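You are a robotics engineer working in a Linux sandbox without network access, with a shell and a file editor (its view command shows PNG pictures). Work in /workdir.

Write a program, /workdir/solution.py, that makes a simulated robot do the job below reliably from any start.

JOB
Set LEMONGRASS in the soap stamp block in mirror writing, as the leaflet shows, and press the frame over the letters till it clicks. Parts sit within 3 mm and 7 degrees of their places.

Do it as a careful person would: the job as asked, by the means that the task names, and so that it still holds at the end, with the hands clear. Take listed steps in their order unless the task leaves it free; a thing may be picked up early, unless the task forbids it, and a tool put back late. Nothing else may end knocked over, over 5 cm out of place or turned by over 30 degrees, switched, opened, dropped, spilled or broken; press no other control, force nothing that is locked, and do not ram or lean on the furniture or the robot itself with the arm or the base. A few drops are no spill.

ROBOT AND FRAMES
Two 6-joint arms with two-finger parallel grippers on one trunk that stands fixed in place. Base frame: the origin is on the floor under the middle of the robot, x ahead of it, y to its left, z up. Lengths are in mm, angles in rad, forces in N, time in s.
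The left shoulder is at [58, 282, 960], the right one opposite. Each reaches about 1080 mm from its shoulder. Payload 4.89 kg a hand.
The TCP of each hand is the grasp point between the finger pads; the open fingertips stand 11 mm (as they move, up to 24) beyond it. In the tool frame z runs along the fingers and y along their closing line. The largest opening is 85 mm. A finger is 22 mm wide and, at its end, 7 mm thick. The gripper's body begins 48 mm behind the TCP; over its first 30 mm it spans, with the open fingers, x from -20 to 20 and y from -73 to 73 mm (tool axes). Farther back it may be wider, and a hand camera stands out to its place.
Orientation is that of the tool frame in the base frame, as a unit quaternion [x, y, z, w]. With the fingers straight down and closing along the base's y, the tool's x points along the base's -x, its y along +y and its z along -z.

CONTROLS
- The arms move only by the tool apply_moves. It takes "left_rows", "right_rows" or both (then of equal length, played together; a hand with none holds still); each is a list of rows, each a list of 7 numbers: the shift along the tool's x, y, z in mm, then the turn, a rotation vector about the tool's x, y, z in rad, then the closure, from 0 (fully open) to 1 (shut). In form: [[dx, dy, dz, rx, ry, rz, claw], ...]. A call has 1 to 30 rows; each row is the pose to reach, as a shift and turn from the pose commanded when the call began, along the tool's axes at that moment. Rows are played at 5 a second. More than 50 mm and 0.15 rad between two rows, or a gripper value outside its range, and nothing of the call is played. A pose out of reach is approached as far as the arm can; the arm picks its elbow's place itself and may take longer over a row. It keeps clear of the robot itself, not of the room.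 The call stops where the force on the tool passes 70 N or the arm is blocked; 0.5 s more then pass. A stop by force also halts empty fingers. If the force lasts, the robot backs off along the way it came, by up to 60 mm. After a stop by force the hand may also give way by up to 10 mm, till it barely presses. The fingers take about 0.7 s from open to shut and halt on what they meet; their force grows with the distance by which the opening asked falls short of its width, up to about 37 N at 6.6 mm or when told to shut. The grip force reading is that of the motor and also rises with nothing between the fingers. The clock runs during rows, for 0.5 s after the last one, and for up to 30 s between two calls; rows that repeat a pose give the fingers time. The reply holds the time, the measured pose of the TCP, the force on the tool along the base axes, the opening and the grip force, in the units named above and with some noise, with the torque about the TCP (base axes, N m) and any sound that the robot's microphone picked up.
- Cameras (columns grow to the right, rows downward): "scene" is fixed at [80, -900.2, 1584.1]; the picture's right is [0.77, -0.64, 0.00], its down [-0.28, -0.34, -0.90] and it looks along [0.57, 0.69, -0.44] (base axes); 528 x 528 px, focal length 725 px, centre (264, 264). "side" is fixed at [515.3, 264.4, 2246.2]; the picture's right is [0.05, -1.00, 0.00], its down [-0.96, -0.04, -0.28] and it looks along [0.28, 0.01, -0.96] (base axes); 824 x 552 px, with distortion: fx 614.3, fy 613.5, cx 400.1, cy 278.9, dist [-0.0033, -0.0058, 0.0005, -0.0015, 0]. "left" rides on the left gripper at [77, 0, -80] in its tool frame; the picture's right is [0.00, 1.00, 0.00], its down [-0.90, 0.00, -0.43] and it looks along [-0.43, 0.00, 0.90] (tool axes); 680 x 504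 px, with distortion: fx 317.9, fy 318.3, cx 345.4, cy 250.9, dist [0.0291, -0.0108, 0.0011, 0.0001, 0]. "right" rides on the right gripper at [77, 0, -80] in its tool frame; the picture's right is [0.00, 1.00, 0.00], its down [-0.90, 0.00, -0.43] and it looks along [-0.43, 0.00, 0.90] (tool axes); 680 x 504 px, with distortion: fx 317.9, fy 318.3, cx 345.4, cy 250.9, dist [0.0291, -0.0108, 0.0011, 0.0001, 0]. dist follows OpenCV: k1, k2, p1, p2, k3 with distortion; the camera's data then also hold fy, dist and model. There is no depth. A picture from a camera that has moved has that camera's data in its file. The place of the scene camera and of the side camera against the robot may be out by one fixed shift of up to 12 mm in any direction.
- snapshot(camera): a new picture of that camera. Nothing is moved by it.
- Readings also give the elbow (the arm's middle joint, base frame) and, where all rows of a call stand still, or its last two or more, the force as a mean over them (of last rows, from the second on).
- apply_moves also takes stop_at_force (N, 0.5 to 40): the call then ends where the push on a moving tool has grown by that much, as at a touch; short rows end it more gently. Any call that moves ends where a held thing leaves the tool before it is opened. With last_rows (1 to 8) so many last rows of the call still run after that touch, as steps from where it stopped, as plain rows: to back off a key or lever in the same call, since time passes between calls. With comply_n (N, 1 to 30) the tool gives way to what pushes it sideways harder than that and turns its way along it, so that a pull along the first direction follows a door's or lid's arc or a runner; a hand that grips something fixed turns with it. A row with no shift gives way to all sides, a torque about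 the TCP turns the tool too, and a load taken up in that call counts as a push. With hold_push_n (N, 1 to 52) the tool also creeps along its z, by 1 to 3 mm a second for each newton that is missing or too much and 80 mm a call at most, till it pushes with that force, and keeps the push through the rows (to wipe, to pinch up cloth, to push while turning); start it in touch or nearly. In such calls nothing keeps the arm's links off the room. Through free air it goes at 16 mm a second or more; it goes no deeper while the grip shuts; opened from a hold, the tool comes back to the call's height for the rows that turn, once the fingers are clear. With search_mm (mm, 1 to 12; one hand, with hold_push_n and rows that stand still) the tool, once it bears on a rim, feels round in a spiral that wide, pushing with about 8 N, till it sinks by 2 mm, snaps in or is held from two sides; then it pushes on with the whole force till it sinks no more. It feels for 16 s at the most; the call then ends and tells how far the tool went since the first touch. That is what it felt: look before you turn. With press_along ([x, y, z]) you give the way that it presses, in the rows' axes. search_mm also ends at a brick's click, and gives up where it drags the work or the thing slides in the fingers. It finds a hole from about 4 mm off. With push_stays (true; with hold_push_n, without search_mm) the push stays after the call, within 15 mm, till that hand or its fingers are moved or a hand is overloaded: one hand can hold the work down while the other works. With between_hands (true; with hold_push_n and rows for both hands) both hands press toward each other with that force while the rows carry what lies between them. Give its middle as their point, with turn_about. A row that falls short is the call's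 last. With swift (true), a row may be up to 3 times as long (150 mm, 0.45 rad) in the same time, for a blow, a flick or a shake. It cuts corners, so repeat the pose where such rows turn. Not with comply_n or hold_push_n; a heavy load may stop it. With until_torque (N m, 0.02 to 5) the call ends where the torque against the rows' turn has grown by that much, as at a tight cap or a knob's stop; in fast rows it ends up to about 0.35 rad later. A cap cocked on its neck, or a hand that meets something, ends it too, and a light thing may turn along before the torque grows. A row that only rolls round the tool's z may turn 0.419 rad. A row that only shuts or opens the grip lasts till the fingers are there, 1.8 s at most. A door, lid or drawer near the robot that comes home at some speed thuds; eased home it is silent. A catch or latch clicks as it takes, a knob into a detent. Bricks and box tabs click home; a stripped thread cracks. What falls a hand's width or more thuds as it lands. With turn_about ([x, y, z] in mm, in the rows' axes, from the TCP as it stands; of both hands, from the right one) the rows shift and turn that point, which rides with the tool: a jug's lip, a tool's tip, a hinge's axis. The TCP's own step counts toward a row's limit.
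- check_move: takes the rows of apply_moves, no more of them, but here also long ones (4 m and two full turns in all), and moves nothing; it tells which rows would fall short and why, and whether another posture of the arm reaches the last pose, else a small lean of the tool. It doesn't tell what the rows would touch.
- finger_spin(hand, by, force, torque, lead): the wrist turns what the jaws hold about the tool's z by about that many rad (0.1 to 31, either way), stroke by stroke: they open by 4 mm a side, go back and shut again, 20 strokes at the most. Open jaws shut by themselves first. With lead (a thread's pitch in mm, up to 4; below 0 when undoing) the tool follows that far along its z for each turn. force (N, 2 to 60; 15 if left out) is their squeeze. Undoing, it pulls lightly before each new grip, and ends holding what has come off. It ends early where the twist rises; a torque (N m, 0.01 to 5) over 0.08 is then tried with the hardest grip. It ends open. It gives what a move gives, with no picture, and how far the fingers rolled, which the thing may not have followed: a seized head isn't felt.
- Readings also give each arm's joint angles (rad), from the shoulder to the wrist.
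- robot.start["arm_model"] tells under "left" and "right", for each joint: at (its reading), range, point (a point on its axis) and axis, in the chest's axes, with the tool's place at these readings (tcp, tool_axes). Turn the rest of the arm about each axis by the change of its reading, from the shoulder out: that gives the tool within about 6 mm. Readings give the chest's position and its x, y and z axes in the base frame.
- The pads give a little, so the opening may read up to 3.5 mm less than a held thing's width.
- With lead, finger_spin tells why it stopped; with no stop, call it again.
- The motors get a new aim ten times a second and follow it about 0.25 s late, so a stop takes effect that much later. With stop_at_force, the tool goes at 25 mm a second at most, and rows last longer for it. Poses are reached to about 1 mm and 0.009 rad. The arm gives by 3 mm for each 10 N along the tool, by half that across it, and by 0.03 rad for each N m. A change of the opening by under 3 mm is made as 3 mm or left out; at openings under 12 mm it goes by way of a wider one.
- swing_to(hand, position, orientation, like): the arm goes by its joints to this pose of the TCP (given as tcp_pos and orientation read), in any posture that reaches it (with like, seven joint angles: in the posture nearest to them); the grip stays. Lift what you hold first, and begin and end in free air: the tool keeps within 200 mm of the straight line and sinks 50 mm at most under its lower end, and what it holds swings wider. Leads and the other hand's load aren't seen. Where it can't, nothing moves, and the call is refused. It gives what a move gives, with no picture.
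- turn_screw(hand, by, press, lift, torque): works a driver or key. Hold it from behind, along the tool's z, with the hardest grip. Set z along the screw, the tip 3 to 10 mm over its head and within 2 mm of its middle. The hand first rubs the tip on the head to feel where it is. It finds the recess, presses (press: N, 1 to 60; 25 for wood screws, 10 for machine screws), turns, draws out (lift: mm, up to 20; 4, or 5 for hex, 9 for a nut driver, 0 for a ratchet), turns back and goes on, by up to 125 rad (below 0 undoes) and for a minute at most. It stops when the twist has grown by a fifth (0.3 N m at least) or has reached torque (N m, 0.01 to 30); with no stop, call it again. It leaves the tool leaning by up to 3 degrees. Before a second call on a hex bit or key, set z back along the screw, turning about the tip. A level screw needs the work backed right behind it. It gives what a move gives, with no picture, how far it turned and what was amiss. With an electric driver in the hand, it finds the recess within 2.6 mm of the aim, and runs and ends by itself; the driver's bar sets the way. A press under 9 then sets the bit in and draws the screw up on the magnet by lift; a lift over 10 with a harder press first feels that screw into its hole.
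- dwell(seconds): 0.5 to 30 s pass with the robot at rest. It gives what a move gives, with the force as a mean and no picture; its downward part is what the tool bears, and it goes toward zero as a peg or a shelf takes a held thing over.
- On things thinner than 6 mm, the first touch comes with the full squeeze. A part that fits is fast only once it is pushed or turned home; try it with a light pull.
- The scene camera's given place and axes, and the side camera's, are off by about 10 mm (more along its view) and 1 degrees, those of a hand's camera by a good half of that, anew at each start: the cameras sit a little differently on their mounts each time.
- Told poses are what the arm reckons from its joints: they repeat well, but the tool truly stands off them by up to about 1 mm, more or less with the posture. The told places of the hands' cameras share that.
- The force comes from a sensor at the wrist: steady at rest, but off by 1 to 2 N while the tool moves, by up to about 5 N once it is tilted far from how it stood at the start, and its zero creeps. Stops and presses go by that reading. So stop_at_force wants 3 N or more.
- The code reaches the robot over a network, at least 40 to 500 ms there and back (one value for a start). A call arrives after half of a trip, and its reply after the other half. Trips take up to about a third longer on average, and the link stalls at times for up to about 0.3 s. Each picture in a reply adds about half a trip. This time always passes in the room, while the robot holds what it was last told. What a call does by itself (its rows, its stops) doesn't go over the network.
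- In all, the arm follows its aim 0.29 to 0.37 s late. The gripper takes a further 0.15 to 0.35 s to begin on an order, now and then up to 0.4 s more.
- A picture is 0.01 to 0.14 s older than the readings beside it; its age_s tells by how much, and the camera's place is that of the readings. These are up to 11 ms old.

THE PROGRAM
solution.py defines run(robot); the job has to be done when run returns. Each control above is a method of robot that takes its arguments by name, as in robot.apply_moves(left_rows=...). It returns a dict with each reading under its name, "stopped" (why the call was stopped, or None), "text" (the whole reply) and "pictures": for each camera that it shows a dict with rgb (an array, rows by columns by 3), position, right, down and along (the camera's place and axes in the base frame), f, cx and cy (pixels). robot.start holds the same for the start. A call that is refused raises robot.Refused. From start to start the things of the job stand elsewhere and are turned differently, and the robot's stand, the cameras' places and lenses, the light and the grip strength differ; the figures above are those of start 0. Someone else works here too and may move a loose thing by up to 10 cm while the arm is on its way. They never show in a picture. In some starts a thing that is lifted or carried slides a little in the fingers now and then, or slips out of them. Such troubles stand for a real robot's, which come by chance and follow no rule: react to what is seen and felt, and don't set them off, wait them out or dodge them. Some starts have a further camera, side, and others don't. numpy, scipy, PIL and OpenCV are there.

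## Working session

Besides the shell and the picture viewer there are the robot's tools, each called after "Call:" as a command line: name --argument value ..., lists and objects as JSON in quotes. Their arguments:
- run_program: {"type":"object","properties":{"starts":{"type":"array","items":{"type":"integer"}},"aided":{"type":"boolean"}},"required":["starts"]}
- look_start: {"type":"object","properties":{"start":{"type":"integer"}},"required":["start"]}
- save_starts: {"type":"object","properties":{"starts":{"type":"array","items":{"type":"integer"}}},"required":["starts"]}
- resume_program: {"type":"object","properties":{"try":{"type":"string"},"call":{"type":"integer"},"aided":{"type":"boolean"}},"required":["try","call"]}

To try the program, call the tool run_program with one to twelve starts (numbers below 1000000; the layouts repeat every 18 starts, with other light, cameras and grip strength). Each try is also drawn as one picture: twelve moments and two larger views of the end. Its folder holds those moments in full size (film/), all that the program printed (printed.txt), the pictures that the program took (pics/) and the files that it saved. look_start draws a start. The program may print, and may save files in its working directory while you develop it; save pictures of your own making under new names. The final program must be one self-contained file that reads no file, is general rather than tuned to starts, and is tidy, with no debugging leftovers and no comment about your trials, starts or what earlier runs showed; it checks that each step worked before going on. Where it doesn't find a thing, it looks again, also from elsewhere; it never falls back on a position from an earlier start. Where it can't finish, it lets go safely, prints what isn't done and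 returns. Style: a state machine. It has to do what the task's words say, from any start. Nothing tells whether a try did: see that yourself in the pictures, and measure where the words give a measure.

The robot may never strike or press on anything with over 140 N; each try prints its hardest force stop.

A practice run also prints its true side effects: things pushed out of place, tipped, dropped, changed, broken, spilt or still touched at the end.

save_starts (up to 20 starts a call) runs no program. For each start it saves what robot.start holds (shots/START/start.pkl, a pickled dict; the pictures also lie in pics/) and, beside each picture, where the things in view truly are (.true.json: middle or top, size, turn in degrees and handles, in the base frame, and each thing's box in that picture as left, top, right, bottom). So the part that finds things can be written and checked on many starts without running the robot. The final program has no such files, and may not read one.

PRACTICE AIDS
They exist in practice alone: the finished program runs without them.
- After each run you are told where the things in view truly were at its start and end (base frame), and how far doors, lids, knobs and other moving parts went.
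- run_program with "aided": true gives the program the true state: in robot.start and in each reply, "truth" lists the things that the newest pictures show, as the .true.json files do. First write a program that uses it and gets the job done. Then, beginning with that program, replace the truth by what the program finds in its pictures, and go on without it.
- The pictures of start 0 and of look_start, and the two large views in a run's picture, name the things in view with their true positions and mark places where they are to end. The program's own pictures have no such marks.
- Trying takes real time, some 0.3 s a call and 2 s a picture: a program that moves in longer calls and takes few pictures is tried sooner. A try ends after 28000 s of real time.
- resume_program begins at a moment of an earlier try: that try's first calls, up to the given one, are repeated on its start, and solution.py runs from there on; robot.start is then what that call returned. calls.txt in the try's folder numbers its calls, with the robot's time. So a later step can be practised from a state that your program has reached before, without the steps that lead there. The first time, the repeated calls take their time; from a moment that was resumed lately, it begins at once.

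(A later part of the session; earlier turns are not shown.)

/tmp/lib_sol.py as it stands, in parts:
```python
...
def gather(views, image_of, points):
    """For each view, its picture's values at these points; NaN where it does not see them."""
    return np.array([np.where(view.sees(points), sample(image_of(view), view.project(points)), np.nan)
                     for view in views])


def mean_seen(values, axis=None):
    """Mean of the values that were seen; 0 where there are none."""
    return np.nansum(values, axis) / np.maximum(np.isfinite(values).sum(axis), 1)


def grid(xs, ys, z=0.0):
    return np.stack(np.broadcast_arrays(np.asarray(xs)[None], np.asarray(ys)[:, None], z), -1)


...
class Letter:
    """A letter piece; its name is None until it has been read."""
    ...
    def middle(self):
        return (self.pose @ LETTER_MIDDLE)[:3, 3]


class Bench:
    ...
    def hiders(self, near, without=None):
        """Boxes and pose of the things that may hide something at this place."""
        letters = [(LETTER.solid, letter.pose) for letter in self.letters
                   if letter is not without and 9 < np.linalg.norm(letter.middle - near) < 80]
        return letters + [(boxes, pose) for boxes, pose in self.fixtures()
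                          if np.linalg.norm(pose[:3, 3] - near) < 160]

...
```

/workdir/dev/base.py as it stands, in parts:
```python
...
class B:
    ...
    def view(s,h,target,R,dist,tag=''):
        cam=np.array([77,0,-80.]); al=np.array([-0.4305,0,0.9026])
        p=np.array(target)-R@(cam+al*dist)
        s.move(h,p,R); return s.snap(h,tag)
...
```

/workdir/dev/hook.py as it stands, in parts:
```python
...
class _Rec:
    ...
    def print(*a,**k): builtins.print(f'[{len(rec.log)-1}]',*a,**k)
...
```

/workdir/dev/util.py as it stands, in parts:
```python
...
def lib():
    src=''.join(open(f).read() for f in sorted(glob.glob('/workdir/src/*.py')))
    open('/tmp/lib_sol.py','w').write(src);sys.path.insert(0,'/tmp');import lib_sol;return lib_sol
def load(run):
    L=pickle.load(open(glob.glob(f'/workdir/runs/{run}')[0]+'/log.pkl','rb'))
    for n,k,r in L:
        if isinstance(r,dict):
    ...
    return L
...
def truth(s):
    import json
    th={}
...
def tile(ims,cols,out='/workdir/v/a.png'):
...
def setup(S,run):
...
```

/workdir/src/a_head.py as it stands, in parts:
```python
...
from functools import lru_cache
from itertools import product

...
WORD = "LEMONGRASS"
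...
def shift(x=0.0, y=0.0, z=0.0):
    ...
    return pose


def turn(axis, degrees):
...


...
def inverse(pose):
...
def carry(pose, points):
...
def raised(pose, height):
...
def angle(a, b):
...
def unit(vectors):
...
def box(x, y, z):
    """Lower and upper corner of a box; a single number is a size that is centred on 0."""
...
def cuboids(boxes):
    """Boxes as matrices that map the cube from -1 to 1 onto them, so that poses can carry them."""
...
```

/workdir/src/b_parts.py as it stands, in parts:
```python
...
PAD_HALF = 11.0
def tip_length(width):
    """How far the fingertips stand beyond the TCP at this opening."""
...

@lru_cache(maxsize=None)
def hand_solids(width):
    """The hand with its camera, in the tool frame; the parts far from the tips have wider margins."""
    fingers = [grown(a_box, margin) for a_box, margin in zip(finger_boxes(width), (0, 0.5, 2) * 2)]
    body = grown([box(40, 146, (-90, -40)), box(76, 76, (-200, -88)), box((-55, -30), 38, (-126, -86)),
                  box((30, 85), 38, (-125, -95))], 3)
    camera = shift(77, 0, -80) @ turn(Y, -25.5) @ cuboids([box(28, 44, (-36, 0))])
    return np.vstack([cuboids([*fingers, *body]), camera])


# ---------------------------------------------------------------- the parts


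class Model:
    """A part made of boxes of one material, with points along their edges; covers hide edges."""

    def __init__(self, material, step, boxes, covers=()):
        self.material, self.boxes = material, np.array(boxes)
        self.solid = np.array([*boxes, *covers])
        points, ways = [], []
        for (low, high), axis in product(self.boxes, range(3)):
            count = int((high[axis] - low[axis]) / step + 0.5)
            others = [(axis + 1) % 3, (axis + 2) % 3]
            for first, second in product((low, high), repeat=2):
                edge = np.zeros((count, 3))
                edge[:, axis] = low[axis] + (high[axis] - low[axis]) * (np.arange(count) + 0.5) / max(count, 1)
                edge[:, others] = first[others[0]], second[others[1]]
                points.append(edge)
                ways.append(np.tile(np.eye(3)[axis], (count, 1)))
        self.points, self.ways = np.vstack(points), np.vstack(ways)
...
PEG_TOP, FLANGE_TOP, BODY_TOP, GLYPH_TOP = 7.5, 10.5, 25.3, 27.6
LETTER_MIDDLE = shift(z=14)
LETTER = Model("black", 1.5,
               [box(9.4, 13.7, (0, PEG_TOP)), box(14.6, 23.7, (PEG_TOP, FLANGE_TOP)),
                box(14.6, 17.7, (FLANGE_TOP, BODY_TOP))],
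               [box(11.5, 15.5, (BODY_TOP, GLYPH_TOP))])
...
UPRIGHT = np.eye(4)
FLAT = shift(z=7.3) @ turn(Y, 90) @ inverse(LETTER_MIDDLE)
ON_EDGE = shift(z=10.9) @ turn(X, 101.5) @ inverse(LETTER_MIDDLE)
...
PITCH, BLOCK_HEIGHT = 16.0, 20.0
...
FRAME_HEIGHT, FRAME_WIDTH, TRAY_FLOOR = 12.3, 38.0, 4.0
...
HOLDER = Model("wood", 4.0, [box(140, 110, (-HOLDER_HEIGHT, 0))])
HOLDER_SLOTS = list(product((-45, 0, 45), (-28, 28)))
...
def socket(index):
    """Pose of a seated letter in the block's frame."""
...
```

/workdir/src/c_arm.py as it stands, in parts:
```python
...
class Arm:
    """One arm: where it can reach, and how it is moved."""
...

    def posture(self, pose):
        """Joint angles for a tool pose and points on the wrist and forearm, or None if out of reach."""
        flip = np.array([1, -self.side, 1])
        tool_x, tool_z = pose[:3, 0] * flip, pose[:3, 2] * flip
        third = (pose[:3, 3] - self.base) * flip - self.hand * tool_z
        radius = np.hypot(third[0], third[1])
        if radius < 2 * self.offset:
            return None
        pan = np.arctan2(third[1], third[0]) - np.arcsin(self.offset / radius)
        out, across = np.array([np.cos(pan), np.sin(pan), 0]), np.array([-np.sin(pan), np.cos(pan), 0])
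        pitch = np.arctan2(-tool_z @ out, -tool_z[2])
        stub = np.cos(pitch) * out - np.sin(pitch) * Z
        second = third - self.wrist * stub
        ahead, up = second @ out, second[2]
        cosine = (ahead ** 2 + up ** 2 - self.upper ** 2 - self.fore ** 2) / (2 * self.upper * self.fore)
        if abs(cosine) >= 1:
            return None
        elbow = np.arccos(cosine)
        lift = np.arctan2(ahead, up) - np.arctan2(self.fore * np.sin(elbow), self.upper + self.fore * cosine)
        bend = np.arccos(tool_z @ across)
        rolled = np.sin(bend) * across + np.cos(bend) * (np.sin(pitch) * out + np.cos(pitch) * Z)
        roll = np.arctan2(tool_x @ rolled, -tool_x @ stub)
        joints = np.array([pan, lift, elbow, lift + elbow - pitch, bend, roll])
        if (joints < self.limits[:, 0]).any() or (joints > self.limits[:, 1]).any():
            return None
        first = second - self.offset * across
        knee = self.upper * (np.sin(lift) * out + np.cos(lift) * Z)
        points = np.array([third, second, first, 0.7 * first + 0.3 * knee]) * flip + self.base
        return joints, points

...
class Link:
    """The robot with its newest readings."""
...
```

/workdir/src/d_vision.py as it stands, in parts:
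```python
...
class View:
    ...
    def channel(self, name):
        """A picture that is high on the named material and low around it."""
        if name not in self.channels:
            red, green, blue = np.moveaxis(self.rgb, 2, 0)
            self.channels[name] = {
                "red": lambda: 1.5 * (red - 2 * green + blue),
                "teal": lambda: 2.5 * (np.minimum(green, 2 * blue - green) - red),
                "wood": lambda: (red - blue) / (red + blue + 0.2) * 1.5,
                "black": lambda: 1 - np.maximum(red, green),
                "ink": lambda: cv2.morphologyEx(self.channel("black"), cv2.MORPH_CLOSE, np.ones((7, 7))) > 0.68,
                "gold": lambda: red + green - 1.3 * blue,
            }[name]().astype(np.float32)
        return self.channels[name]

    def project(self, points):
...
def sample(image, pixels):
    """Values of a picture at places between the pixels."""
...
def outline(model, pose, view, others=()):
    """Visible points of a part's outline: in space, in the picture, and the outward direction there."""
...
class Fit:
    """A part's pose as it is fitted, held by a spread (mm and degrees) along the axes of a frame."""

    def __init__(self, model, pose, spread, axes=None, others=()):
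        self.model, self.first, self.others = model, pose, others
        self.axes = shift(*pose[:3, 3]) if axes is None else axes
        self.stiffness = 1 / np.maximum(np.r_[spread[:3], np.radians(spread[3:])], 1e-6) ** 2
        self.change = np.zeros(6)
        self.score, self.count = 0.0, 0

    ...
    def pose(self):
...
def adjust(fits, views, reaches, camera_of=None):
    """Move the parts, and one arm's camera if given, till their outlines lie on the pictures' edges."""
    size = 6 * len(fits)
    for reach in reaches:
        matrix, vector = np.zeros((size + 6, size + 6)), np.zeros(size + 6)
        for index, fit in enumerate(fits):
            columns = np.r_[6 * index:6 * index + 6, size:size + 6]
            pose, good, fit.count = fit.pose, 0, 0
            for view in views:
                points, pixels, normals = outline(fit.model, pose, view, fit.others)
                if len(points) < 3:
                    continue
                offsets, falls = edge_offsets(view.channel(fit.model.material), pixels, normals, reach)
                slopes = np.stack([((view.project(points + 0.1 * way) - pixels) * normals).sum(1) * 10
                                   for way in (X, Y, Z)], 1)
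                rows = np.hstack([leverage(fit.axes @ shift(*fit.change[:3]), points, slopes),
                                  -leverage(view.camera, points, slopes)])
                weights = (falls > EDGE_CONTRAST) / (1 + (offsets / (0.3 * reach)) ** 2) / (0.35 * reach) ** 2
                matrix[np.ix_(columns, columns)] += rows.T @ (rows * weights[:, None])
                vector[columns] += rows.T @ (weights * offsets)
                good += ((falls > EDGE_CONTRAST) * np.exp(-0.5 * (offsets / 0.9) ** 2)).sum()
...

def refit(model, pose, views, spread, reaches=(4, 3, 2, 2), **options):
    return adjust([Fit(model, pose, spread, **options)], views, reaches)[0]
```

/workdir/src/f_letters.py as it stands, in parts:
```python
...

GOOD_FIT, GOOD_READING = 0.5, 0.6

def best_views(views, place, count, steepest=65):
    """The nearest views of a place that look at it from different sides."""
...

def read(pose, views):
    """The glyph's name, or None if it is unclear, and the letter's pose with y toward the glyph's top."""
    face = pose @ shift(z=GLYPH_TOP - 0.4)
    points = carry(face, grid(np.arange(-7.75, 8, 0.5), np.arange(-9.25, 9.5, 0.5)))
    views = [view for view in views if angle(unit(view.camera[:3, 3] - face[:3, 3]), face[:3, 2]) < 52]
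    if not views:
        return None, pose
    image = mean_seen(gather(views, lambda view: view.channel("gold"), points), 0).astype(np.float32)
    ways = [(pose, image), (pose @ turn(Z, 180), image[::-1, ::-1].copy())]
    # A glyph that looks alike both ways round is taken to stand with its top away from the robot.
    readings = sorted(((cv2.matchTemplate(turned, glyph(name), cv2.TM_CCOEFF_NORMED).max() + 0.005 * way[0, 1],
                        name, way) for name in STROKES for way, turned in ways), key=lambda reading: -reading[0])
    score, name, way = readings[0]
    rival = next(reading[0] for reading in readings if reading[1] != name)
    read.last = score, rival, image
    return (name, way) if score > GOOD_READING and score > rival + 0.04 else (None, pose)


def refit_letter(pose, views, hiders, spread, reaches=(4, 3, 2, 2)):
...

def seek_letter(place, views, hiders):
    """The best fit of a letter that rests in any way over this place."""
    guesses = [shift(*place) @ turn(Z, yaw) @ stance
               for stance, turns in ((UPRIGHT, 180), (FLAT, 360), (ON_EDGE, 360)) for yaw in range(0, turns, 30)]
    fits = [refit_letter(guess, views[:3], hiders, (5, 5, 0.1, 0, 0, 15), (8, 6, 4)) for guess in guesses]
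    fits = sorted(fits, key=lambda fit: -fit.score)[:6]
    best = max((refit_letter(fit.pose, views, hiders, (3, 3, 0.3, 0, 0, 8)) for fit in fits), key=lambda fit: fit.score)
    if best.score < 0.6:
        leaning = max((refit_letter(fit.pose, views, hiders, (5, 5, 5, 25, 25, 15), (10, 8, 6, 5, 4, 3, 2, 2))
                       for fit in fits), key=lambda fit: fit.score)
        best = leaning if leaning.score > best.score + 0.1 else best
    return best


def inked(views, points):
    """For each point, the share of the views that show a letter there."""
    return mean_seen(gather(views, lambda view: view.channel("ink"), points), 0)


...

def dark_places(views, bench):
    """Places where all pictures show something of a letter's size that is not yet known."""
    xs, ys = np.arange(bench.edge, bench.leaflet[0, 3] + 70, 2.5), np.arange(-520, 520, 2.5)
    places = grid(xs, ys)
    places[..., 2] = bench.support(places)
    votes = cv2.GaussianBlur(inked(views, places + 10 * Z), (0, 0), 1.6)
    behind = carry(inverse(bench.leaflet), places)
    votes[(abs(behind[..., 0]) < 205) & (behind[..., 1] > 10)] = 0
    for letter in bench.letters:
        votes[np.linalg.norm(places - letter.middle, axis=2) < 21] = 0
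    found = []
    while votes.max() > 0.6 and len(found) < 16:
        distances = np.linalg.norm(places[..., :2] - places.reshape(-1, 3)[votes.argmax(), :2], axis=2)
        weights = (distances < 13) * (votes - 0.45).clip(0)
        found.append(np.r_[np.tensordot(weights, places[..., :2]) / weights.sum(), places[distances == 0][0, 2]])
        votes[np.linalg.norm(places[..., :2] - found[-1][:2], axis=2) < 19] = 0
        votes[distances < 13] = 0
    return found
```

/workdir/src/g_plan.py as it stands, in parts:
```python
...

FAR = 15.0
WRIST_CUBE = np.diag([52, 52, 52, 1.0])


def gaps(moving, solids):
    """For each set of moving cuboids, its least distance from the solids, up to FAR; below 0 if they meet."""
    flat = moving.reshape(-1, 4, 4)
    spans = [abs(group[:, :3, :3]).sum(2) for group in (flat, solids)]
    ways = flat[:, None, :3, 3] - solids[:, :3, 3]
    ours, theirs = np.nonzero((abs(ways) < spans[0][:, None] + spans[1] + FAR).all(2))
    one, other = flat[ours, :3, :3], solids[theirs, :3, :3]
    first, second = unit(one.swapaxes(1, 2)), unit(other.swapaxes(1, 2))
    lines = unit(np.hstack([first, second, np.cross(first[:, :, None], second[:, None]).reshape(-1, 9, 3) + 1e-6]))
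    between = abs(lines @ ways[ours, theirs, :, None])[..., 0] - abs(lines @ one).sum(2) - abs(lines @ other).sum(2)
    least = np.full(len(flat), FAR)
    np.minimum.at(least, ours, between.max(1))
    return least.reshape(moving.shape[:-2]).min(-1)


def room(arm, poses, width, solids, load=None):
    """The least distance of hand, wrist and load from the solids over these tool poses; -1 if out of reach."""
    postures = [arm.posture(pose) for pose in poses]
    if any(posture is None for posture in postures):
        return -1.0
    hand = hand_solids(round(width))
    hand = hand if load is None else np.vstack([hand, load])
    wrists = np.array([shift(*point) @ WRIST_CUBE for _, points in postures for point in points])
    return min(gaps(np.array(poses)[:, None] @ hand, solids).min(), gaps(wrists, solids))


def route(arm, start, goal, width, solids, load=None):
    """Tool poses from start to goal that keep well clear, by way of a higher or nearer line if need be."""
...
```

View /workdir/v/a.png

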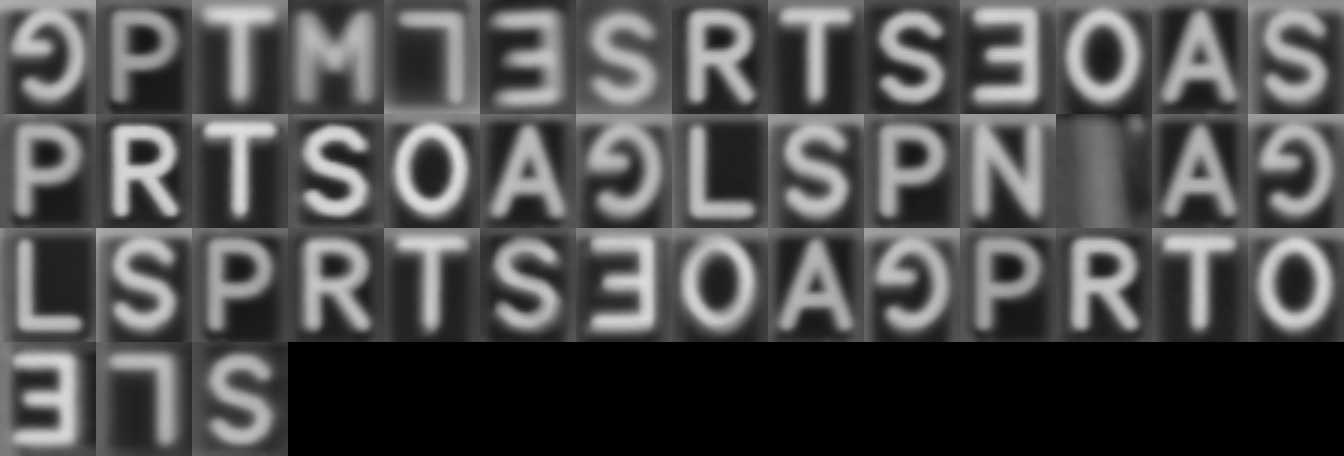

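```bash
cd /workdir; python - <<'E'
p='src/f_letters.py';s=open(p).read()
s=s.replace("GOOD_FIT, GOOD_READING = 0.5, 0.6","GOOD_FIT, GOOD_READING = 0.45, 0.7")
s=s.replace('''    if not views:
        return None, pose
    image''','''    if not views or not is_upright(pose):
        return None, pose
    image''')
s=s.replace('''def read(pose, views):''','''def is_upright(pose):
    return angle(pose[:3, 2], Z) < 8


def read(pose, views):''')
i=s.index('def inked');j=s.index('def dark_places')
s=s[:i]+s[j:]
s=s.replace("cv2.GaussianBlur(inked(views, places + 10 * Z), (0, 0), 1.6)",'''cv2.GaussianBlur(mean_seen(gather(views, lambda view: view.channel("ink"), places + 10 * Z), 0), (0, 0), 1.6)''')
open(p,'w').write(s)

p='src/d_vision.py';s=open(p).read()
s=s.replace("np.ones((7, 7))","np.ones((11, 11))")
s=s.replace('''    def __init__(self, model, pose, spread, axes=None, others=()):
        self.model, self.first, self.others = model, pose, others''','''    def __init__(self, models, pose, spread, axes=None, others=()):
        self.models = models if isinstance(models, list) else [models]
        self.first, self.others = pose, others''')
s=s.replace('''            for view in views:
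                points, pixels, normals = outline(fit.model, pose, view, fit.others)''','''            for view, model in product(views, fit.models):
                points, pixels, normals = outline(model, pose, view, fit.others)''')
s=s.replace("view.channel(fit.model.material)","view.channel(model.material)")
s=s.replace('''def refit(model, pose, views, spread, reaches=(4, 3, 2, 2), **options):
    return adjust([Fit(model, pose,''','''def refit(models, pose, views, spread, reaches=(4, 3, 2, 2), **options):
    return adjust([Fit(models, pose,''')
open(p,'w').write(s)

p='src/c_arm.py';s=open(p).read()
s=s.replace('''    def posture(self, pose):
        """Joint angles for a tool pose and points on the wrist and forearm, or None if out of reach."""''','''    def posture(self, pose, spare=0.0):
        """Joint angles for a tool pose and points on the wrist and forearm; None if a joint has less to spare."""''')
s=s.replace('''        if abs(cosine) >= 1:
            return None''','''        if abs(cosine) >= 0.99 - spare / 3:
            return None''')
s=s.replace("if (joints < self.limits[:, 0]).any() or (joints > self.limits[:, 1]).any():","if (joints < self.limits[:, 0] + spare).any() or (joints > self.limits[:, 1] - spare).any():")
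open(p,'w').write(s)

p='src/b_parts.py';s=open(p).read()
s+='''

@lru_cache(maxsize=None)
def row_model(count):
    """The first letters of the word as one bar, in the block's frame."""
    boxes = LETTER.solid[1:] + socket(0)[:3, 3]
    boxes[:, 0, 0] -= PITCH * (count - 1)
    return Model("black", 2.0, boxes[:2], boxes[2:])


class Faces:
    """Two opposite faces by which a part can be held; the wider boxes have to stay clear of the pads."""

    def __init__(self, axis, a_box, wider=(), merit=0.0):
        self.closing, self.merit = np.eye(3)[axis], merit
        self.middle, self.width = a_box.mean(0), np.ptp(a_box[:, axis])
        self.wider = cuboids(wider) if len(wider) else np.zeros((0, 4, 4))
        steps = [[self.middle[axis]] if index == axis else np.arange(low + 0.5, high, 1.0)
                 for index, (low, high) in enumerate(a_box.T)]
        self.points = np.array(list(product(*steps)))


PEG, FLANGE, BODY = LETTER.boxes
HEAD_AND_FOOT = Faces(1, BODY, [FLANGE])
LETTER_FACES = [HEAD_AND_FOOT, Faces(0, box(14.6, 17.7, (PEG_TOP, BODY_TOP))),
                Faces(2, box(9.4, 13.7, (0, GLYPH_TOP)), merit=-0.4),
                Faces(1, FLANGE, merit=-0.4), Faces(1, PEG, [FLANGE], merit=-0.4)]
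FRAME_SIDES = Faces(1, box(60, FRAME_WIDTH, (2.5, FRAME_HEIGHT)))
'''
open(p,'w').write(s)

p='src/g_plan.py';s=open(p).read()
s=s.replace('''def room(arm, poses, width, solids, load=None):''','''def room(arm, poses, width, solids, load=None, spare=0.0):''')
s=s.replace("postures = [arm.posture(pose) for pose in poses]","postures = [arm.posture(pose, spare) for pose in poses]")
s+='''

# ---------------------------------------------------------------- choosing grips and places

HOVER, STEEPEST, SPARE = 50.0, 57.0, 0.09
LEAST_GAP, LEAST_AREA, PLAY = 0.8, 28, 4.5
PAD_PLACES = np.array([(across, 0, deep) for across in np.arange(-16, 16.1, 1.0) for deep in np.arange(-8, 12.1, 1.0)])


@dataclass
class Move:
    """One arm takes a part from its pose to a goal; the grip is the tool's pose in the part's frame."""

    arm: Arm
    grip: np.ndarray
    width: float
    pose: np.ndarray
    goal: np.ndarray


def grips(faces, pose, goal, here, there, leans):
    """Merit and grip for each way of leaning the hand that is clear of the solids here and there."""
    up = pose[2, :3]
    if abs(up @ faces.closing) > 0.6:
        return
    down = unit((up @ faces.closing) * faces.closing - up)
    for closing, lean in product((faces.closing, -faces.closing), leans):
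        axes = shift(*faces.middle)
        axes[:3, :3] = np.c_[np.cross(closing, down), closing, down]
        axes = axes @ turn(Y, lean)
        tilts = np.array([angle((end @ axes)[:3, 2], -Z) for end in (pose, goal)])
        if tilts.max() > STEEPEST:
            continue
        points = carry(inverse(axes), faces.points)
        under = (abs(points[:, 0] - PAD_PLACES[:, :1]) < PAD_HALF) & (points[:, 2] < PAD_PLACES[:, 2:])
        area = under.sum(1)
        merit = np.sqrt(area.clip(0, 200) / 40) - 0.012 * abs(PAD_PLACES[:, 0]) - (tilts ** 2).sum() / 3000
        tools = np.tile(axes, (len(area), 1, 1))
        tools[:, :3, 3] = carry(axes, PAD_PLACES - tip_length(faces.width) * Z)
        keep = area >= LEAST_AREA
        open_hand = hand_solids(faces.width + PLAY)
        for end, hand, solids in ((np.eye(4), hand_solids(faces.width - 2)[[0, 3]], faces.wider),
                                  (pose, open_hand, here), (goal, open_hand, there)):
            gap = gaps((end @ tools[keep])[:, None] @ hand, solids, 3.0)
            merit[keep] -= 1.2 * (1 - gap / 3) ** 2
            keep[keep] = gap > LEAST_GAP
        if keep.any():
            best = np.argmax(np.where(keep, merit, -np.inf))
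            yield merit[best] + faces.merit, tools[best], faces.width


def can_work(arm, tool, width, solids, gap=LEAST_GAP):
    """Whether the arm can come down to this tool pose from above."""
    return room(arm, [tool, raised(tool, HOVER)], width + PLAY, solids, spare=SPARE) > gap


def plan_fitting(arms, faces, pose, goal, solids, camera_way):
    """The best move of a part to its seat, if there is one; the camera is better on one side."""
    options = [(merit + 0.5 * (goal @ grip)[:3, 0] @ camera_way, grip, width)
               for merit, grip, width in grips(faces, pose, goal, solids, solids, range(-30, 31, 6))]
    for _, grip, width in sorted(options, key=lambda option: -option[0]):
        for arm in sorted(arms, key=lambda arm: np.linalg.norm(arm.base - (pose + goal)[:3, 3] / 2)):
            if all(can_work(arm, end @ grip, width, solids) for end in (pose, goal)):
                return Move(arm, grip, width, pose, goal)
    return None


def free_spots(bench, solids, near, size=54):
    """Places on the table with room all round, those first that lie near and toward the middle."""
    places = grid(np.arange(bench.edge + 50, bench.block[0, 3], 18), np.arange(-432, 433, 18), bench.table).reshape(-1, 3)
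    yards = np.array([shift(*place) for place in places])[:, None] @ cuboids([box(size, size, (1, 40))])
    gap = gaps(yards, solids[1:])
    cost = 0.5 * np.linalg.norm(places - near, axis=1) + abs(places[:, 1]) + places[:, 0] - 4 * gap
    return places[np.argsort(np.where(gap > 0, cost, np.inf))[:np.count_nonzero(gap > 0)]]


def resting_goals(arm, grip, width, stance, spots, solids):
    """Poses on these spots at which the arm can set down what it holds; the easiest turns first."""
    for spot in spots:
        goals = [shift(*spot) @ turn(Z, yaw) @ stance for yaw in range(0, 360, 20)]
        postures = [(arm.posture(goal @ grip, SPARE), goal) for goal in goals]
        ranked = sorted((pair for pair in postures if pair[0]), key=lambda pair: effort(pair[0][0]))
        for _, goal in ranked:
            if can_work(arm, goal @ grip, width, solids[1:], 8) and can_work(arm, goal @ grip, width, solids):
                yield goal


def effort(joints):
    """How far these joint angles lie from an easy posture."""
    return (abs(joints[2:] - np.radians((90, 60, 90, 0))) * (1, 0.6, 0.6, 0.3)).sum()


def plan_setting_down(arms, pose, stance, bench, solids, serves=None):
    """The best move of a letter to a free spot, where it rests in this stance and serves the next step."""
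    spots = free_spots(bench, solids, pose[:3, 3])
    leans = range(-56, 57, 4 if stance is UPRIGHT and not is_upright(pose) else 14)
    options = [option for faces in LETTER_FACES
               for option in grips(faces, pose, shift(1000, 0, bench.table) @ stance, solids, solids[:1], leans)]
    tries = 0
    for _, grip, width in sorted(options, key=lambda option: -option[0]):
        for arm in sorted(arms, key=lambda arm: np.linalg.norm(arm.base - pose[:3, 3])):
            if not can_work(arm, pose @ grip, width, solids):
                continue
            for goal in islice(resting_goals(arm, grip, width, stance, spots[:60], solids), 0, 24, 3):
                tries += 1
                if serves is None or serves(goal):
                    return Move(arm, grip, width, pose, goal)
                if tries > 20:
                    return None
    return None


def stance_of(pose):
    """The letter's pose over the origin if it were set down as nearly as can be as it lies now."""
    stances = [UPRIGHT] + [stance @ turn(Z, degrees) for stance in (FLAT, ON_EDGE) for degrees in (0, 180)]
    return max(stances, key=lambda stance: stance[2, :3] @ pose[2, :3])


def plan_letter(arms, bench, letter, seat):
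    """The next move that brings a letter on: into its socket, onto its peg, or out to where there is room."""
    solids = bench.solids(without=letter)

    def seating(pose):
        return plan_fitting(arms, HEAD_AND_FOOT, pose, bench.block @ socket(seat), solids, -bench.block[:3, 0])

    def standing(pose):
        return plan_setting_down(arms, pose, UPRIGHT, bench, solids, None if seat is None else seating)

    return ((seat is not None and seating(letter.pose)) or standing(letter.pose)
            or plan_setting_down(arms, letter.pose, stance_of(letter.pose), bench, solids, standing))
'''
s=s.replace('''def gaps(moving, solids):
    """For each set of moving cuboids, its least distance from the solids, up to FAR; below 0 if they meet."""''','''def gaps(moving, solids, far=15.0):
    """For each set of moving cuboids, its least distance from the solids, up to far; below 0 if they meet."""''')
s=s.replace("FAR = 15.0\n","").replace("+ FAR)","+ far)").replace("np.full(len(flat), FAR)","np.full(len(flat), far)")
s=s.replace("hand = hand_solids(round(width))","hand = hand_solids(round(width, 1))")
open(p,'w').write(s)
p='src/a_head.py';s=open(p).read()
s=s.replace("from itertools import product","from itertools import islice, product")
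open(p,'w').write(s)
E
cd dev; cat > s9.py <<'E'
# inventory offline -> bench pickles
from util import *
S=lib();from lib_sol import *
for r in sys.argv[1:]:
    link,arms,V,B=setup(S,r);s=int(r.split('start')[1]);e=[]
    T=[t for t in truth(s) if t['name'].startswith('letter')]
    for h in B.holders:
        for x,y in HOLDER_SLOTS:
            p=h@shift(x,y,-PEG_TOP);W=best_views(V,p[:3,3]+20*Z,4)
            ft=refit_letter(p,W,[(HOLDER.boxes,h)],(1,1,.3,0,0,2),(3,2,2));e.append(round(float(ft.score),2))
            if ft.score>GOOD_FIT: n,p=read(ft.pose,W);B.letters.append(Letter(p,n,True))
    for pl in dark_places(V,B):
        W=best_views(V,pl+10*Z,4);ft=seek_letter(pl,W,B.hiders(pl+10*Z));n,p=read(ft.pose,W);e.append(('L',round(float(ft.score),2)))
        if ft.score>GOOD_FIT: B.letters.append(Letter(p,n))
    for l in B.letters:
        t=min(T,key=lambda t:np.linalg.norm(l.middle-t['centre']));l.true=t['name'][-1].upper() if np.linalg.norm(l.middle-t['centre'])<9 else l.name
    print(r,len(B.letters),e)
    pickle.dump((B,link.start['arm_model'],link.start['chest position']),open(f'/workdir/dev/bench{s}.pkl','wb'))
E
cat > s10.py <<'E'
# plan the whole job offline
from util import *
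import time
S=lib();from lib_sol import *
for s in sys.argv[1:]:
    B,am,ch=pickle.load(open(f'/workdir/dev/bench{s}.pkl','rb'))
    link=Link(types.SimpleNamespace(start={'arm_model':am,'chest position':ch}));arms=[Arm(link,n) for n in('left','right')]
    print('== start',s);k=0;t0=time.time();stuck=set()
    while k<10:
        known=[l for l in B.letters if l.name==WORD[k] and l.seat is None]
        cand=[(l,k) for l in known] or [(l,None) for l in B.letters if l.name is None]
        for l,seat in cand:
            m=plan_letter(arms,B,l,seat)
            if m: break
        else:
            l=cand[0][0];print('  STUCK',l.true,l.middle.round(),round(angle(l.pose[:3,2],Z)));l.pose=shift(B.edge+50,-400,B.table);l.name=l.true;continue
        so=B.solids(l);a,b=m.pose@m.grip,m.goal@m.grip
        seated=np.allclose(m.goal,B.block@socket(k))
        rt=route(m.arm,raised(a,HOVER),raised(b,HOVER),m.width,so,inverse(m.grip)@LETTER.cuboids)
        tl=angle(a[:3,2],-Z),angle(b[:3,2],-Z)
        if not seated or max(tl)>1 or rt is None or (b[:3,0]@B.block[:3,0])>0: print(f"  {l.true} {'seat' if seated else 'stage'} {m.arm.name[0]} t{angle(l.pose[:3,2],Z):.0f}>{angle(m.goal[:3,2],Z):.0f} w{m.width:.1f} lean {tl[0]:.0f}/{tl[1]:.0f} gap {room(m.arm,[a],m.width+PLAY,so):.1f}/{room(m.arm,[b],m.width+PLAY,so):.1f} from {l.middle[:2].round()} to {m.goal[:2,3].round()} tip {(m.grip@shift(z=tip_length(m.width)))[:3,3].round()} cam{b[:3,0]@B.block[:3,0]:.0f} route {rt and len(rt)}")
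        l.pose=m.goal
        if is_upright(l.pose): l.name=l.true
        if seated: l.seat=k;k+=1
    print('  time',round(time.time()-t0))
E
python s9.py 007_start11 008_start0 008_start3 008_start14 008_start15 2>&1 | grep -v Warn; python s10.py 11 0 3 14 15
```

```text
007_start11 11 [0.08, 0.92, 0.9, 0.23, 0.89, 0.11, 0.7, 0.7, 0.71, 0.23, 0.17, 0.19, ('L', 0.79), ('L', 0.8), ('L', 0.86), ('L', 0.79), ('L', 0.56), ('L', 0.4)]
008_start0 12 [0.83, 0.87, 0.9, 0.86, 0.16, 0.91, 0.92, 0.1, 0.11, 0.93, 0.9, 0.1, ('L', 0.93), ('L', 0.92), ('L', 0.92), ('L', 0.61)]
008_start3 12 [0.91, 0.88, 0.94, 0.13, 0.17, 0.88, 0.92, 0.92, 0.83, 0.89, 0.9, 0.92, ('L', 0.95), ('L', 0.88), ('L', 0.3)]
008_start14 12 [0.88, 0.94, 0.87, 0.89, 0.91, 0.11, 0.74, 0.86, 0.66, 0.79, 0.06, 0.71, ('L', 0.92), ('L', 0.77)]
008_start15 12 [0.91, 0.92, 0.08, 0.19, 0.87, 0.08, 0.84, 0.87, 0.07, 0.17, 0.17, 0.9, ('L', 0.92), ('L', 0.88), ('L', 0.89), ('L', 0.89), ('L', 0.79), ('L', 0.95), ('L', 0.16)]
== start 11
  E stage l t0>0 w14.6 lean 0/0 gap 2.5/15.0 from [797. 137.] to [706. 144.] tip [ 0.  0. 20.] cam-0 route 4
  E seat r t0>0 w17.7 lean 6/6 gap 12.9/2.2 from [706. 144.] to [850. -46.] tip [-0.  0. 14.] cam-1 route 8
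  M seat l t0>0 w17.7 lean 18/18 gap 2.7/2.2 from [765. 137.] to [850. -30.] tip [-1.  0. 15.] cam-1 route 25
  O stage r t90>0 w17.7 lean 56/34 gap 2.9/10.5 from [728. 222.] to [706. 144.] tip [-4.  0. 16.] cam1 route 23
  O seat l t0>0 w17.7 lean 18/18 gap 12.7/2.2 from [706. 144.] to [850. -14.] tip [ 1.  0. 16.] cam-1 route 20
  A stage r t90>0 w17.7 lean 56/34 gap 2.7/10.5 from [ 814. -314.] to [ 706. -162.] tip [-4.  0. 16.] cam1 route 31
  N stage r t90>90 w27.6 lean 0/0 gap 3.0/3.7 from [805. -91.] to [713. 132.] tip [  4. -11.  14.] cam0 route 19
  N stage l t90>0 w17.7 lean 56/34 gap 3.0/9.9 from [706. 144.] to [706. 144.] tip [-5.  0. 16.] cam-1 route 35
  N seat r t0>0 w17.7 lean 12/12 gap 12.8/2.2 from [706. 144.] to [850.   2.] tip [-1.  0. 15.] cam-1 route 7
  G stage r t0>0 w14.6 lean 0/0 gap 6.0/13.5 from [ 858. -150.] to [ 706. -216.] tip [ 0. -0. 13.] cam0 route 6
  G seat r t0>0 w17.7 lean 18/18 gap 12.7/2.2 from [ 706. -216.] to [850.  18.] tip [-1.  0. 16.] cam-1 route 29
  R seat l t0>0 w17.7 lean 6/6 gap 5.5/2.2 from [802. 260.] to [850.  34.] tip [ 0.  0. 14.] cam-1 route 8
  A seat r t0>0 w17.7 lean 24/24 gap 13.4/2.2 from [ 706. -162.] to [850.  50.] tip [-4.  0. 18.] cam-1 route 29Traceback (most recent call last):
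  File "/workdir/dev/s10.py", line 16, in <module>
    l=cand[0][0];print('  STUCK',l.true,l.middle.round(),round(angle(l.pose[:3,2],Z)));l.pose=shift(B.edge+50,-400,B.table);l.name=l.true;continue
      ~~~~^^^
IndexError: list index out of range
```

```bash
cd /workdir; sed -i 's|- (tilts \*\* 2).sum() / 3000|- ((tilts / 55) ** 2 + (tilts / 55) ** 6).sum()|' src/g_plan.py; cd dev; cat >> util.py <<'E'
def crop(S,v,pose,model=None,others=(),r=45,z=3):
    model=model or S.LETTER;c=v.project((pose@S.LETTER_MIDDLE)[:3,3][None])[0]
    M=np.array([[z,0,z*(r-c[0])],[0,z,z*(r-c[1])]]);im=cv2.warpAffine((v.rgb.clip(0,1.3)**.6*210).astype(np.uint8),M,(2*r*z,2*r*z),flags=cv2.INTER_CUBIC)
    for p in S.outline(model,pose,v,others)[1]: cv2.circle(im,tuple(int(round(k)) for k in M@[*p,1]),1,(255,0,0),-1)
    return im
E
cat > s11.py <<'E'
from util import *
S=lib();from lib_sol import *
link,arms,V,B=setup(S,'007_start11');B.letters=pickle.load(open('bench11.pkl','rb'))[0].letters
ims=[]
for pl in dark_places(V,B)+[np.array([855,-109,899.])]:
    W=best_views(V,pl+10*Z,4);H=B.hiders(pl+10*Z);ft=seek_letter(pl,W,H);print(pl,ft.score,(ft.pose@LETTER_MIDDLE)[:3,3],angle(ft.pose[:3,2],Z),ft.pose[:3,2])
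    ims+=[crop(S,v,ft.pose,others=H) for v in W]
tile(ims,4)
E
python s11.py
```

```text
[780.35 139.1  898.93] 0.3046834906506941 [779.2  139.82 906.24] 90.0000000020735 [-0.98 -0.2  -0.  ]
[ 856.4  -113.54  898.93] 0.4026923819402839 [ 856.4  -111.02  907.85] 4.25362968904533 [ 0.02 -0.07  1.  ]
[ 855. -109.  899.] 0.7285242724619352 [ 854.93 -108.63  910.31] 101.50000000979293 [-0.59  0.78 -0.2 ]
```

View /workdir/v/a.png

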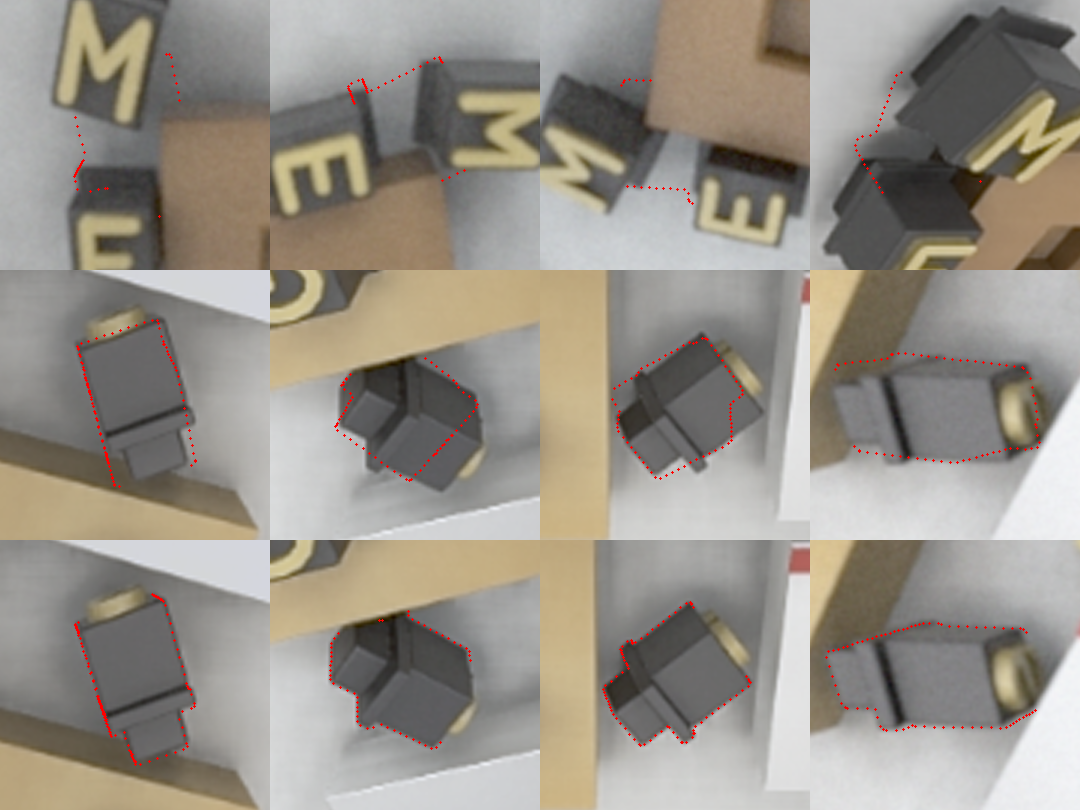

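```bash
cd /workdir; python - <<'E'
p='src/f_letters.py';s=open(p).read()
i=s.index('def seek_letter');j=s.index('def dark_places')
s=s[:i]+'''def contrast(pose, views, hiders):
    """The best place near this pose for a letter's outline, and how well it parts dark from light there."""
    shifts = grid(np.arange(-8, 8.1, 1.6), np.arange(-8, 8.1, 1.6)).reshape(-1, 3)
    middle, falls = (pose @ LETTER_MIDDLE)[:3, 3], [np.zeros((len(shifts), 20))]
    for view in views:
        _, pixels, normals = outline(LETTER, pose, view, hiders)
        moved = (view.project(middle + shifts) - view.project(middle))[:, None] + pixels
        inside, outside = (sample(view.channel("black"), moved + way * normals) for way in (-2, 2))
        falls.append((inside - outside).clip(-0.3, 0.3) * (inside > 0.5))
    scores = np.hstack(falls).mean(1)
    return scores.max(), shift(*shifts[scores.argmax()]) @ pose


def seek_letter(place, views, hiders):
    """The best fit of a letter that rests in any way near this place, without lying in another thing."""
    solids = np.vstack([np.zeros((0, 4, 4))] + [pose @ cuboids(boxes) for boxes, pose in hiders])

    def merit(fit):
        return fit.score if gaps(fit.pose @ LETTER.cuboids, solids) > -3 else 0.0

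    guesses = [contrast(shift(*place) @ turn(Z, yaw) @ stance, views, hiders)
               for stance, turns in ((UPRIGHT, 180), (FLAT, 360), (ON_EDGE, 360)) for yaw in range(0, turns, 15)]
    guesses = [pose for _, pose in sorted(guesses, key=lambda guess: -guess[0])[:8]]
    best = max((refit_letter(pose, views, hiders, (3, 3, 0.3, 0, 0, 10), (5, 4, 3, 2, 2)) for pose in guesses), key=merit)
    if merit(best) < 0.6:
        leaning = max((refit_letter(pose, views, hiders, (5, 5, 5, 25, 25, 15), (10, 8, 6, 5, 4, 3, 2, 2))
                       for pose in guesses), key=merit)
        best = leaning if merit(leaning) > merit(best) + 0.1 else best
    return best.pose if merit(best) > GOOD_FIT else None


'''+s[j:]
open(p,'w').write(s)
p='src/d_vision.py';s=open(p).read()
s=s.replace('''"black": lambda: 1 - np.maximum(red, green),''','''"black": lambda: 1 - 1.5 * np.maximum(red, green) + 0.5 * np.minimum(red, blue),''')
s=s.replace('np.ones((11, 11))) > 0.68','np.ones((11, 11))) > 0.62')
s=s.replace('''cv2.morphologyEx(self.channel("black"), cv2.MORPH_CLOSE,''','''cv2.morphologyEx(cv2.blur(self.channel("black"), (2, 2)), cv2.MORPH_CLOSE,''')
open(p,'w').write(s)
p='dev/s9.py';s=open(p).read()
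s=s.replace('''ft=seek_letter(pl,W,B.hiders(pl+10*Z));n,p=read(ft.pose,W);e.append(('L',round(float(ft.score),2)))
        if ft.score>GOOD_FIT: B.letters.append(Letter(p,n))''','''H=B.hiders(pl+10*Z);p=seek_letter(pl,W,H)
        if p is None: e.append(pl.round());continue
        n,p=read(p,W);l=Letter(p,n);B.letters.append(l);t=min(T,key=lambda t:np.linalg.norm(l.middle-t['centre']))
        e.append(f"{t['name'][-1]}{n or ''} {t['tilt']}/{angle(p[:3,2],Z):.0f} e{np.linalg.norm(l.middle-t['centre']):.1f} {refit_letter(p,W,H,(1,1,1,0,0,1),(2,)).score:.2f}")''')
open(p,'w').write(s)
E
cd dev; python s9.py 007_start11 008_start0 008_start3 008_start14 008_start15 2>&1 | grep -v Warn; python s10.py 11 0 3 14 15
```

```text
007_start11 12 [0.07, 0.91, 0.9, 0.23, 0.89, 0.11, 0.71, 0.69, 0.7, 0.22, 0.16, 0.2, 'a 90/90 e0.7 0.85', 'o 90/90 e0.5 0.79', 'n 90/90 e0.6 0.79', 'mM 0/0 e0.8 0.76', 'eE 0/0 e1.6 0.53', 's 102/102 e0.8 0.73']
008_start0 12 [0.85, 0.86, 0.9, 0.86, 0.15, 0.9, 0.92, 0.09, 0.1, 0.92, 0.9, 0.09, 'l 90/90 e0.8 0.92', 'n 90/90 e1.0 0.93', 'g 102/101 e1.3 0.93', 'm 102/102 e0.9 0.62']
008_start3 12 [0.91, 0.88, 0.93, 0.13, 0.17, 0.89, 0.91, 0.92, 0.83, 0.89, 0.9, 0.91, 'e 102/102 e0.4 0.94', 'm 102/102 e0.6 0.88']
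008_start14 12 [0.89, 0.93, 0.87, 0.89, 0.92, 0.11, 0.75, 0.86, 0.65, 0.79, 0.06, 0.7, 'm 102/101 e1.1 0.77', 'n 102/102 e0.7 0.91', array([ 555., -173.,  906.])]
008_start15 12 [0.9, 0.92, 0.08, 0.2, 0.87, 0.07, 0.84, 0.87, 0.07, 0.11, 0.16, 0.9, 'n 90/90 e0.7 0.89', 'm 90/90 e0.3 0.88', 'eE 0/0 e0.5 0.91', 's 102/102 e1.4 0.95', 'lL 0/0 e0.7 0.90', 'sS 0/0 e0.4 0.79', array([829., 275., 917.])]
== start 11
  E stage l t0>0 w14.6 lean 0/0 gap 2.3/15.0 from [797. 137.] to [706. 144.] tip [ 0. -0. 20.] cam-0 route 4
  E seat r t0>0 w17.7 lean 6/6 gap 12.9/2.2 from [706. 144.] to [850. -46.] tip [-0.  0. 14.] cam-1 route 8
  M seat l t0>0 w17.7 lean 18/18 gap 2.7/2.2 from [765. 137.] to [850. -30.] tip [-1.  0. 15.] cam-1 route 25
  A stage r t90>0 w17.7 lean 48/42 gap 3.3/10.1 from [ 814. -314.] to [ 706. -162.] tip [-4.  0. 17.] cam1 route 31
  O stage r t90>0 w17.7 lean 48/42 gap 2.8/10.8 from [728. 222.] to [706. 144.] tip [-3.  0. 18.] cam0 route 22
  O seat l t0>0 w17.7 lean 18/18 gap 12.7/2.2 from [706. 144.] to [850. -14.] tip [ 1.  0. 16.] cam-1 route 20
  N stage r t90>90 w27.6 lean 0/0 gap 3.1/3.7 from [805. -91.] to [713. 132.] tip [  4. -11.  14.] cam0 route 19
  N stage l t90>0 w17.7 lean 48/42 gap 2.8/10.1 from [706. 144.] to [706. 144.] tip [-4.  0. 17.] cam-1 route 35
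  N seat r t0>0 w17.7 lean 12/12 gap 12.8/2.2 from [706. 144.] to [850.   2.] tip [-1.  0. 15.] cam-1 route 7
  G stage r t0>0 w14.6 lean 0/0 gap 6.0/13.5 from [ 858. -150.] to [ 706. -216.] tip [ 0. -0. 13.] cam0 route 6
  G seat r t0>0 w17.7 lean 18/18 gap 12.7/2.2 from [ 706. -216.] to [850.  18.] tip [-1.  0. 16.] cam-1 route 29
  R seat l t0>0 w17.7 lean 6/6 gap 5.5/2.2 from [802. 260.] to [850.  34.] tip [ 0.  0. 14.] cam-1 route 8
  A seat r t0>0 w17.7 lean 24/24 gap 13.4/2.2 from [ 706. -162.] to [850.  50.] tip [-4.  0. 18.] cam-1 route 29
  S stage r t102>102 w14.6 lean 14/14 gap 1.5/15.0 from [ 855. -109.] to [ 694. -155.] tip [0. 6. 8.] cam-0 route 24
  S stage r t102>0 w14.6 lean 48/53 gap 2.5/3.0 from [ 706. -162.] to [ 706. -162.] tip [ 0.  2. 17.] cam1 route 24
  time 14
== start 0
  L stage r t90>90 w27.6 lean 14/14 gap 2.2/2.8 from [ 876. -293.] to [ 658. -158.] tip [ 2. -0. 14.] cam0 route 23
  L stage r t90>0 w17.7 lean 48/42 gap 2.8/10.1 from [ 656. -144.] to [ 656. -144.] tip [-4.  0. 17.] cam-1 route 23
  E seat l t0>0 w17.7 lean 6/6 gap 6.0/2.2 from [807. 224.] to [795. -62.] tip [ 0.  0. 14.] cam-1 route 27
  N stage r t90>0 w17.7 lean 48/42 gap 3.2/9.5 from [ 772. -310.] to [ 656. -144.] tip [-4.  0. 17.] cam-1 route 19
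  G stage r t101>0 w14.6 lean 48/53 gap 0.8/5.2 from [651. -91.] to [ 656. -198.] tip [ 0.  7. 19.] cam0 route 27
  M stage l t102>102 w27.6 lean 18/18 gap 2.7/6.0 from [765. 136.] to [656. 166.] tip [ 4.  2. 14.] cam-0 route 18
  M stage l t102>0 w14.6 lean 52/49 gap 3.1/3.1 from [656. 180.] to [656. 180.] tip [ 0.  0. 11.] cam1 route 18
  S seat r t0>0 w17.7 lean 6/6 gap 5.8/2.2 from [ 807. -195.] to [788.  66.] tip [-0.  0. 14.] cam-1 route 9
  time 8
== start 3
  E stage l t102>102 w14.6 lean 0/0 gap 3.0/6.5 from [896. 202.] to [696.  83.] tip [ 0. -5. 13.] cam-1 route 9
  E stage r t102>0 w14.6 lean 52/49 gap 3.1/3.1 from [705.  72.] to [705.  72.] tip [ 0.  0. 11.] cam0 route 17
  M stage r t102>0 w14.6 lean 52/50 gap 1.8/2.4 from [820.  18.] to [705.  72.] tip [ 0.  9. 11.] cam0 route 23
  O seat r t0>0 w17.7 lean 30/30 gap 6.0/2.2 from [854.  71.] to [ 829. -129.] tip [-5.  0. 19.] cam-1 route 7
  R seat r t0>0 w17.7 lean 24/24 gap 6.1/2.3 from [797. 160.] to [834. -82.] tip [-4.  0. 18.] cam-1 route 9
  S seat r t0>0 w17.7 lean 18/18 gap 5.5/2.2 from [797. 115.] to [837. -50.] tip [-1.  0. 16.] cam-1 route 6
  S seat r t0>0 w17.7 lean 6/6 gap 5.6/2.2 from [ 847. -316.] to [839. -34.] tip [-0.  0. 14.] cam-1 route 10
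  time 7
== start 14
  M stage l t101>0 w14.6 lean 52/49 gap 3.4/3.1 from [589.  70.] to [556.  54.] tip [ 0.  0. 11.] cam1 route 29
  N stage r t102>102 w14.6 lean 14/14 gap 5.7/5.9 from [ 783. -316.] to [628. -14.] tip [ 0. -2. 17.] cam1 route 14
  N stage r t102>0 w14.6 lean 52/49 gap 2.8/3.0 from [628.   0.] to [628.   0.] tip [ 0.  2. 11.] cam-0 route 21
  time 7
== start 15
  L seat r t0>0 w17.7 lean 0/0 gap 2.6/14.6 from [ 817. -105.] to [800. -62.] tip [-0.  0. 22.] cam1 route 13
  E seat l t0>0 w17.7 lean 6/6 gap 2.9/2.2 from [845. 287.] to [800. -46.] tip [-2.  0. 14.] cam1 route 18
  N stage r t90>0 w17.7 lean 48/42 gap 2.6/10.1 from [ 717. -302.] to [ 655. -144.] tip [-4.  0. 17.] cam-1 route 16
  M stage r t90>0 w17.7 lean 48/42 gap 3.0/10.1 from [673. 244.] to [655. 162.] tip [-4.  0. 17.] cam0 route 24
  A seat r t0>0 w17.7 lean 6/6 gap 5.7/2.2 from [ 752. -150.] to [800.  50.] tip [-0.  0. 14.] cam-1 route 7
  S stage l t102>0 w14.6 lean 52/50 gap 2.6/3.1 from [ 683. -203.] to [ 655. -144.] tip [ 0.  0. 11.] cam-0 route 25
  time 5
```

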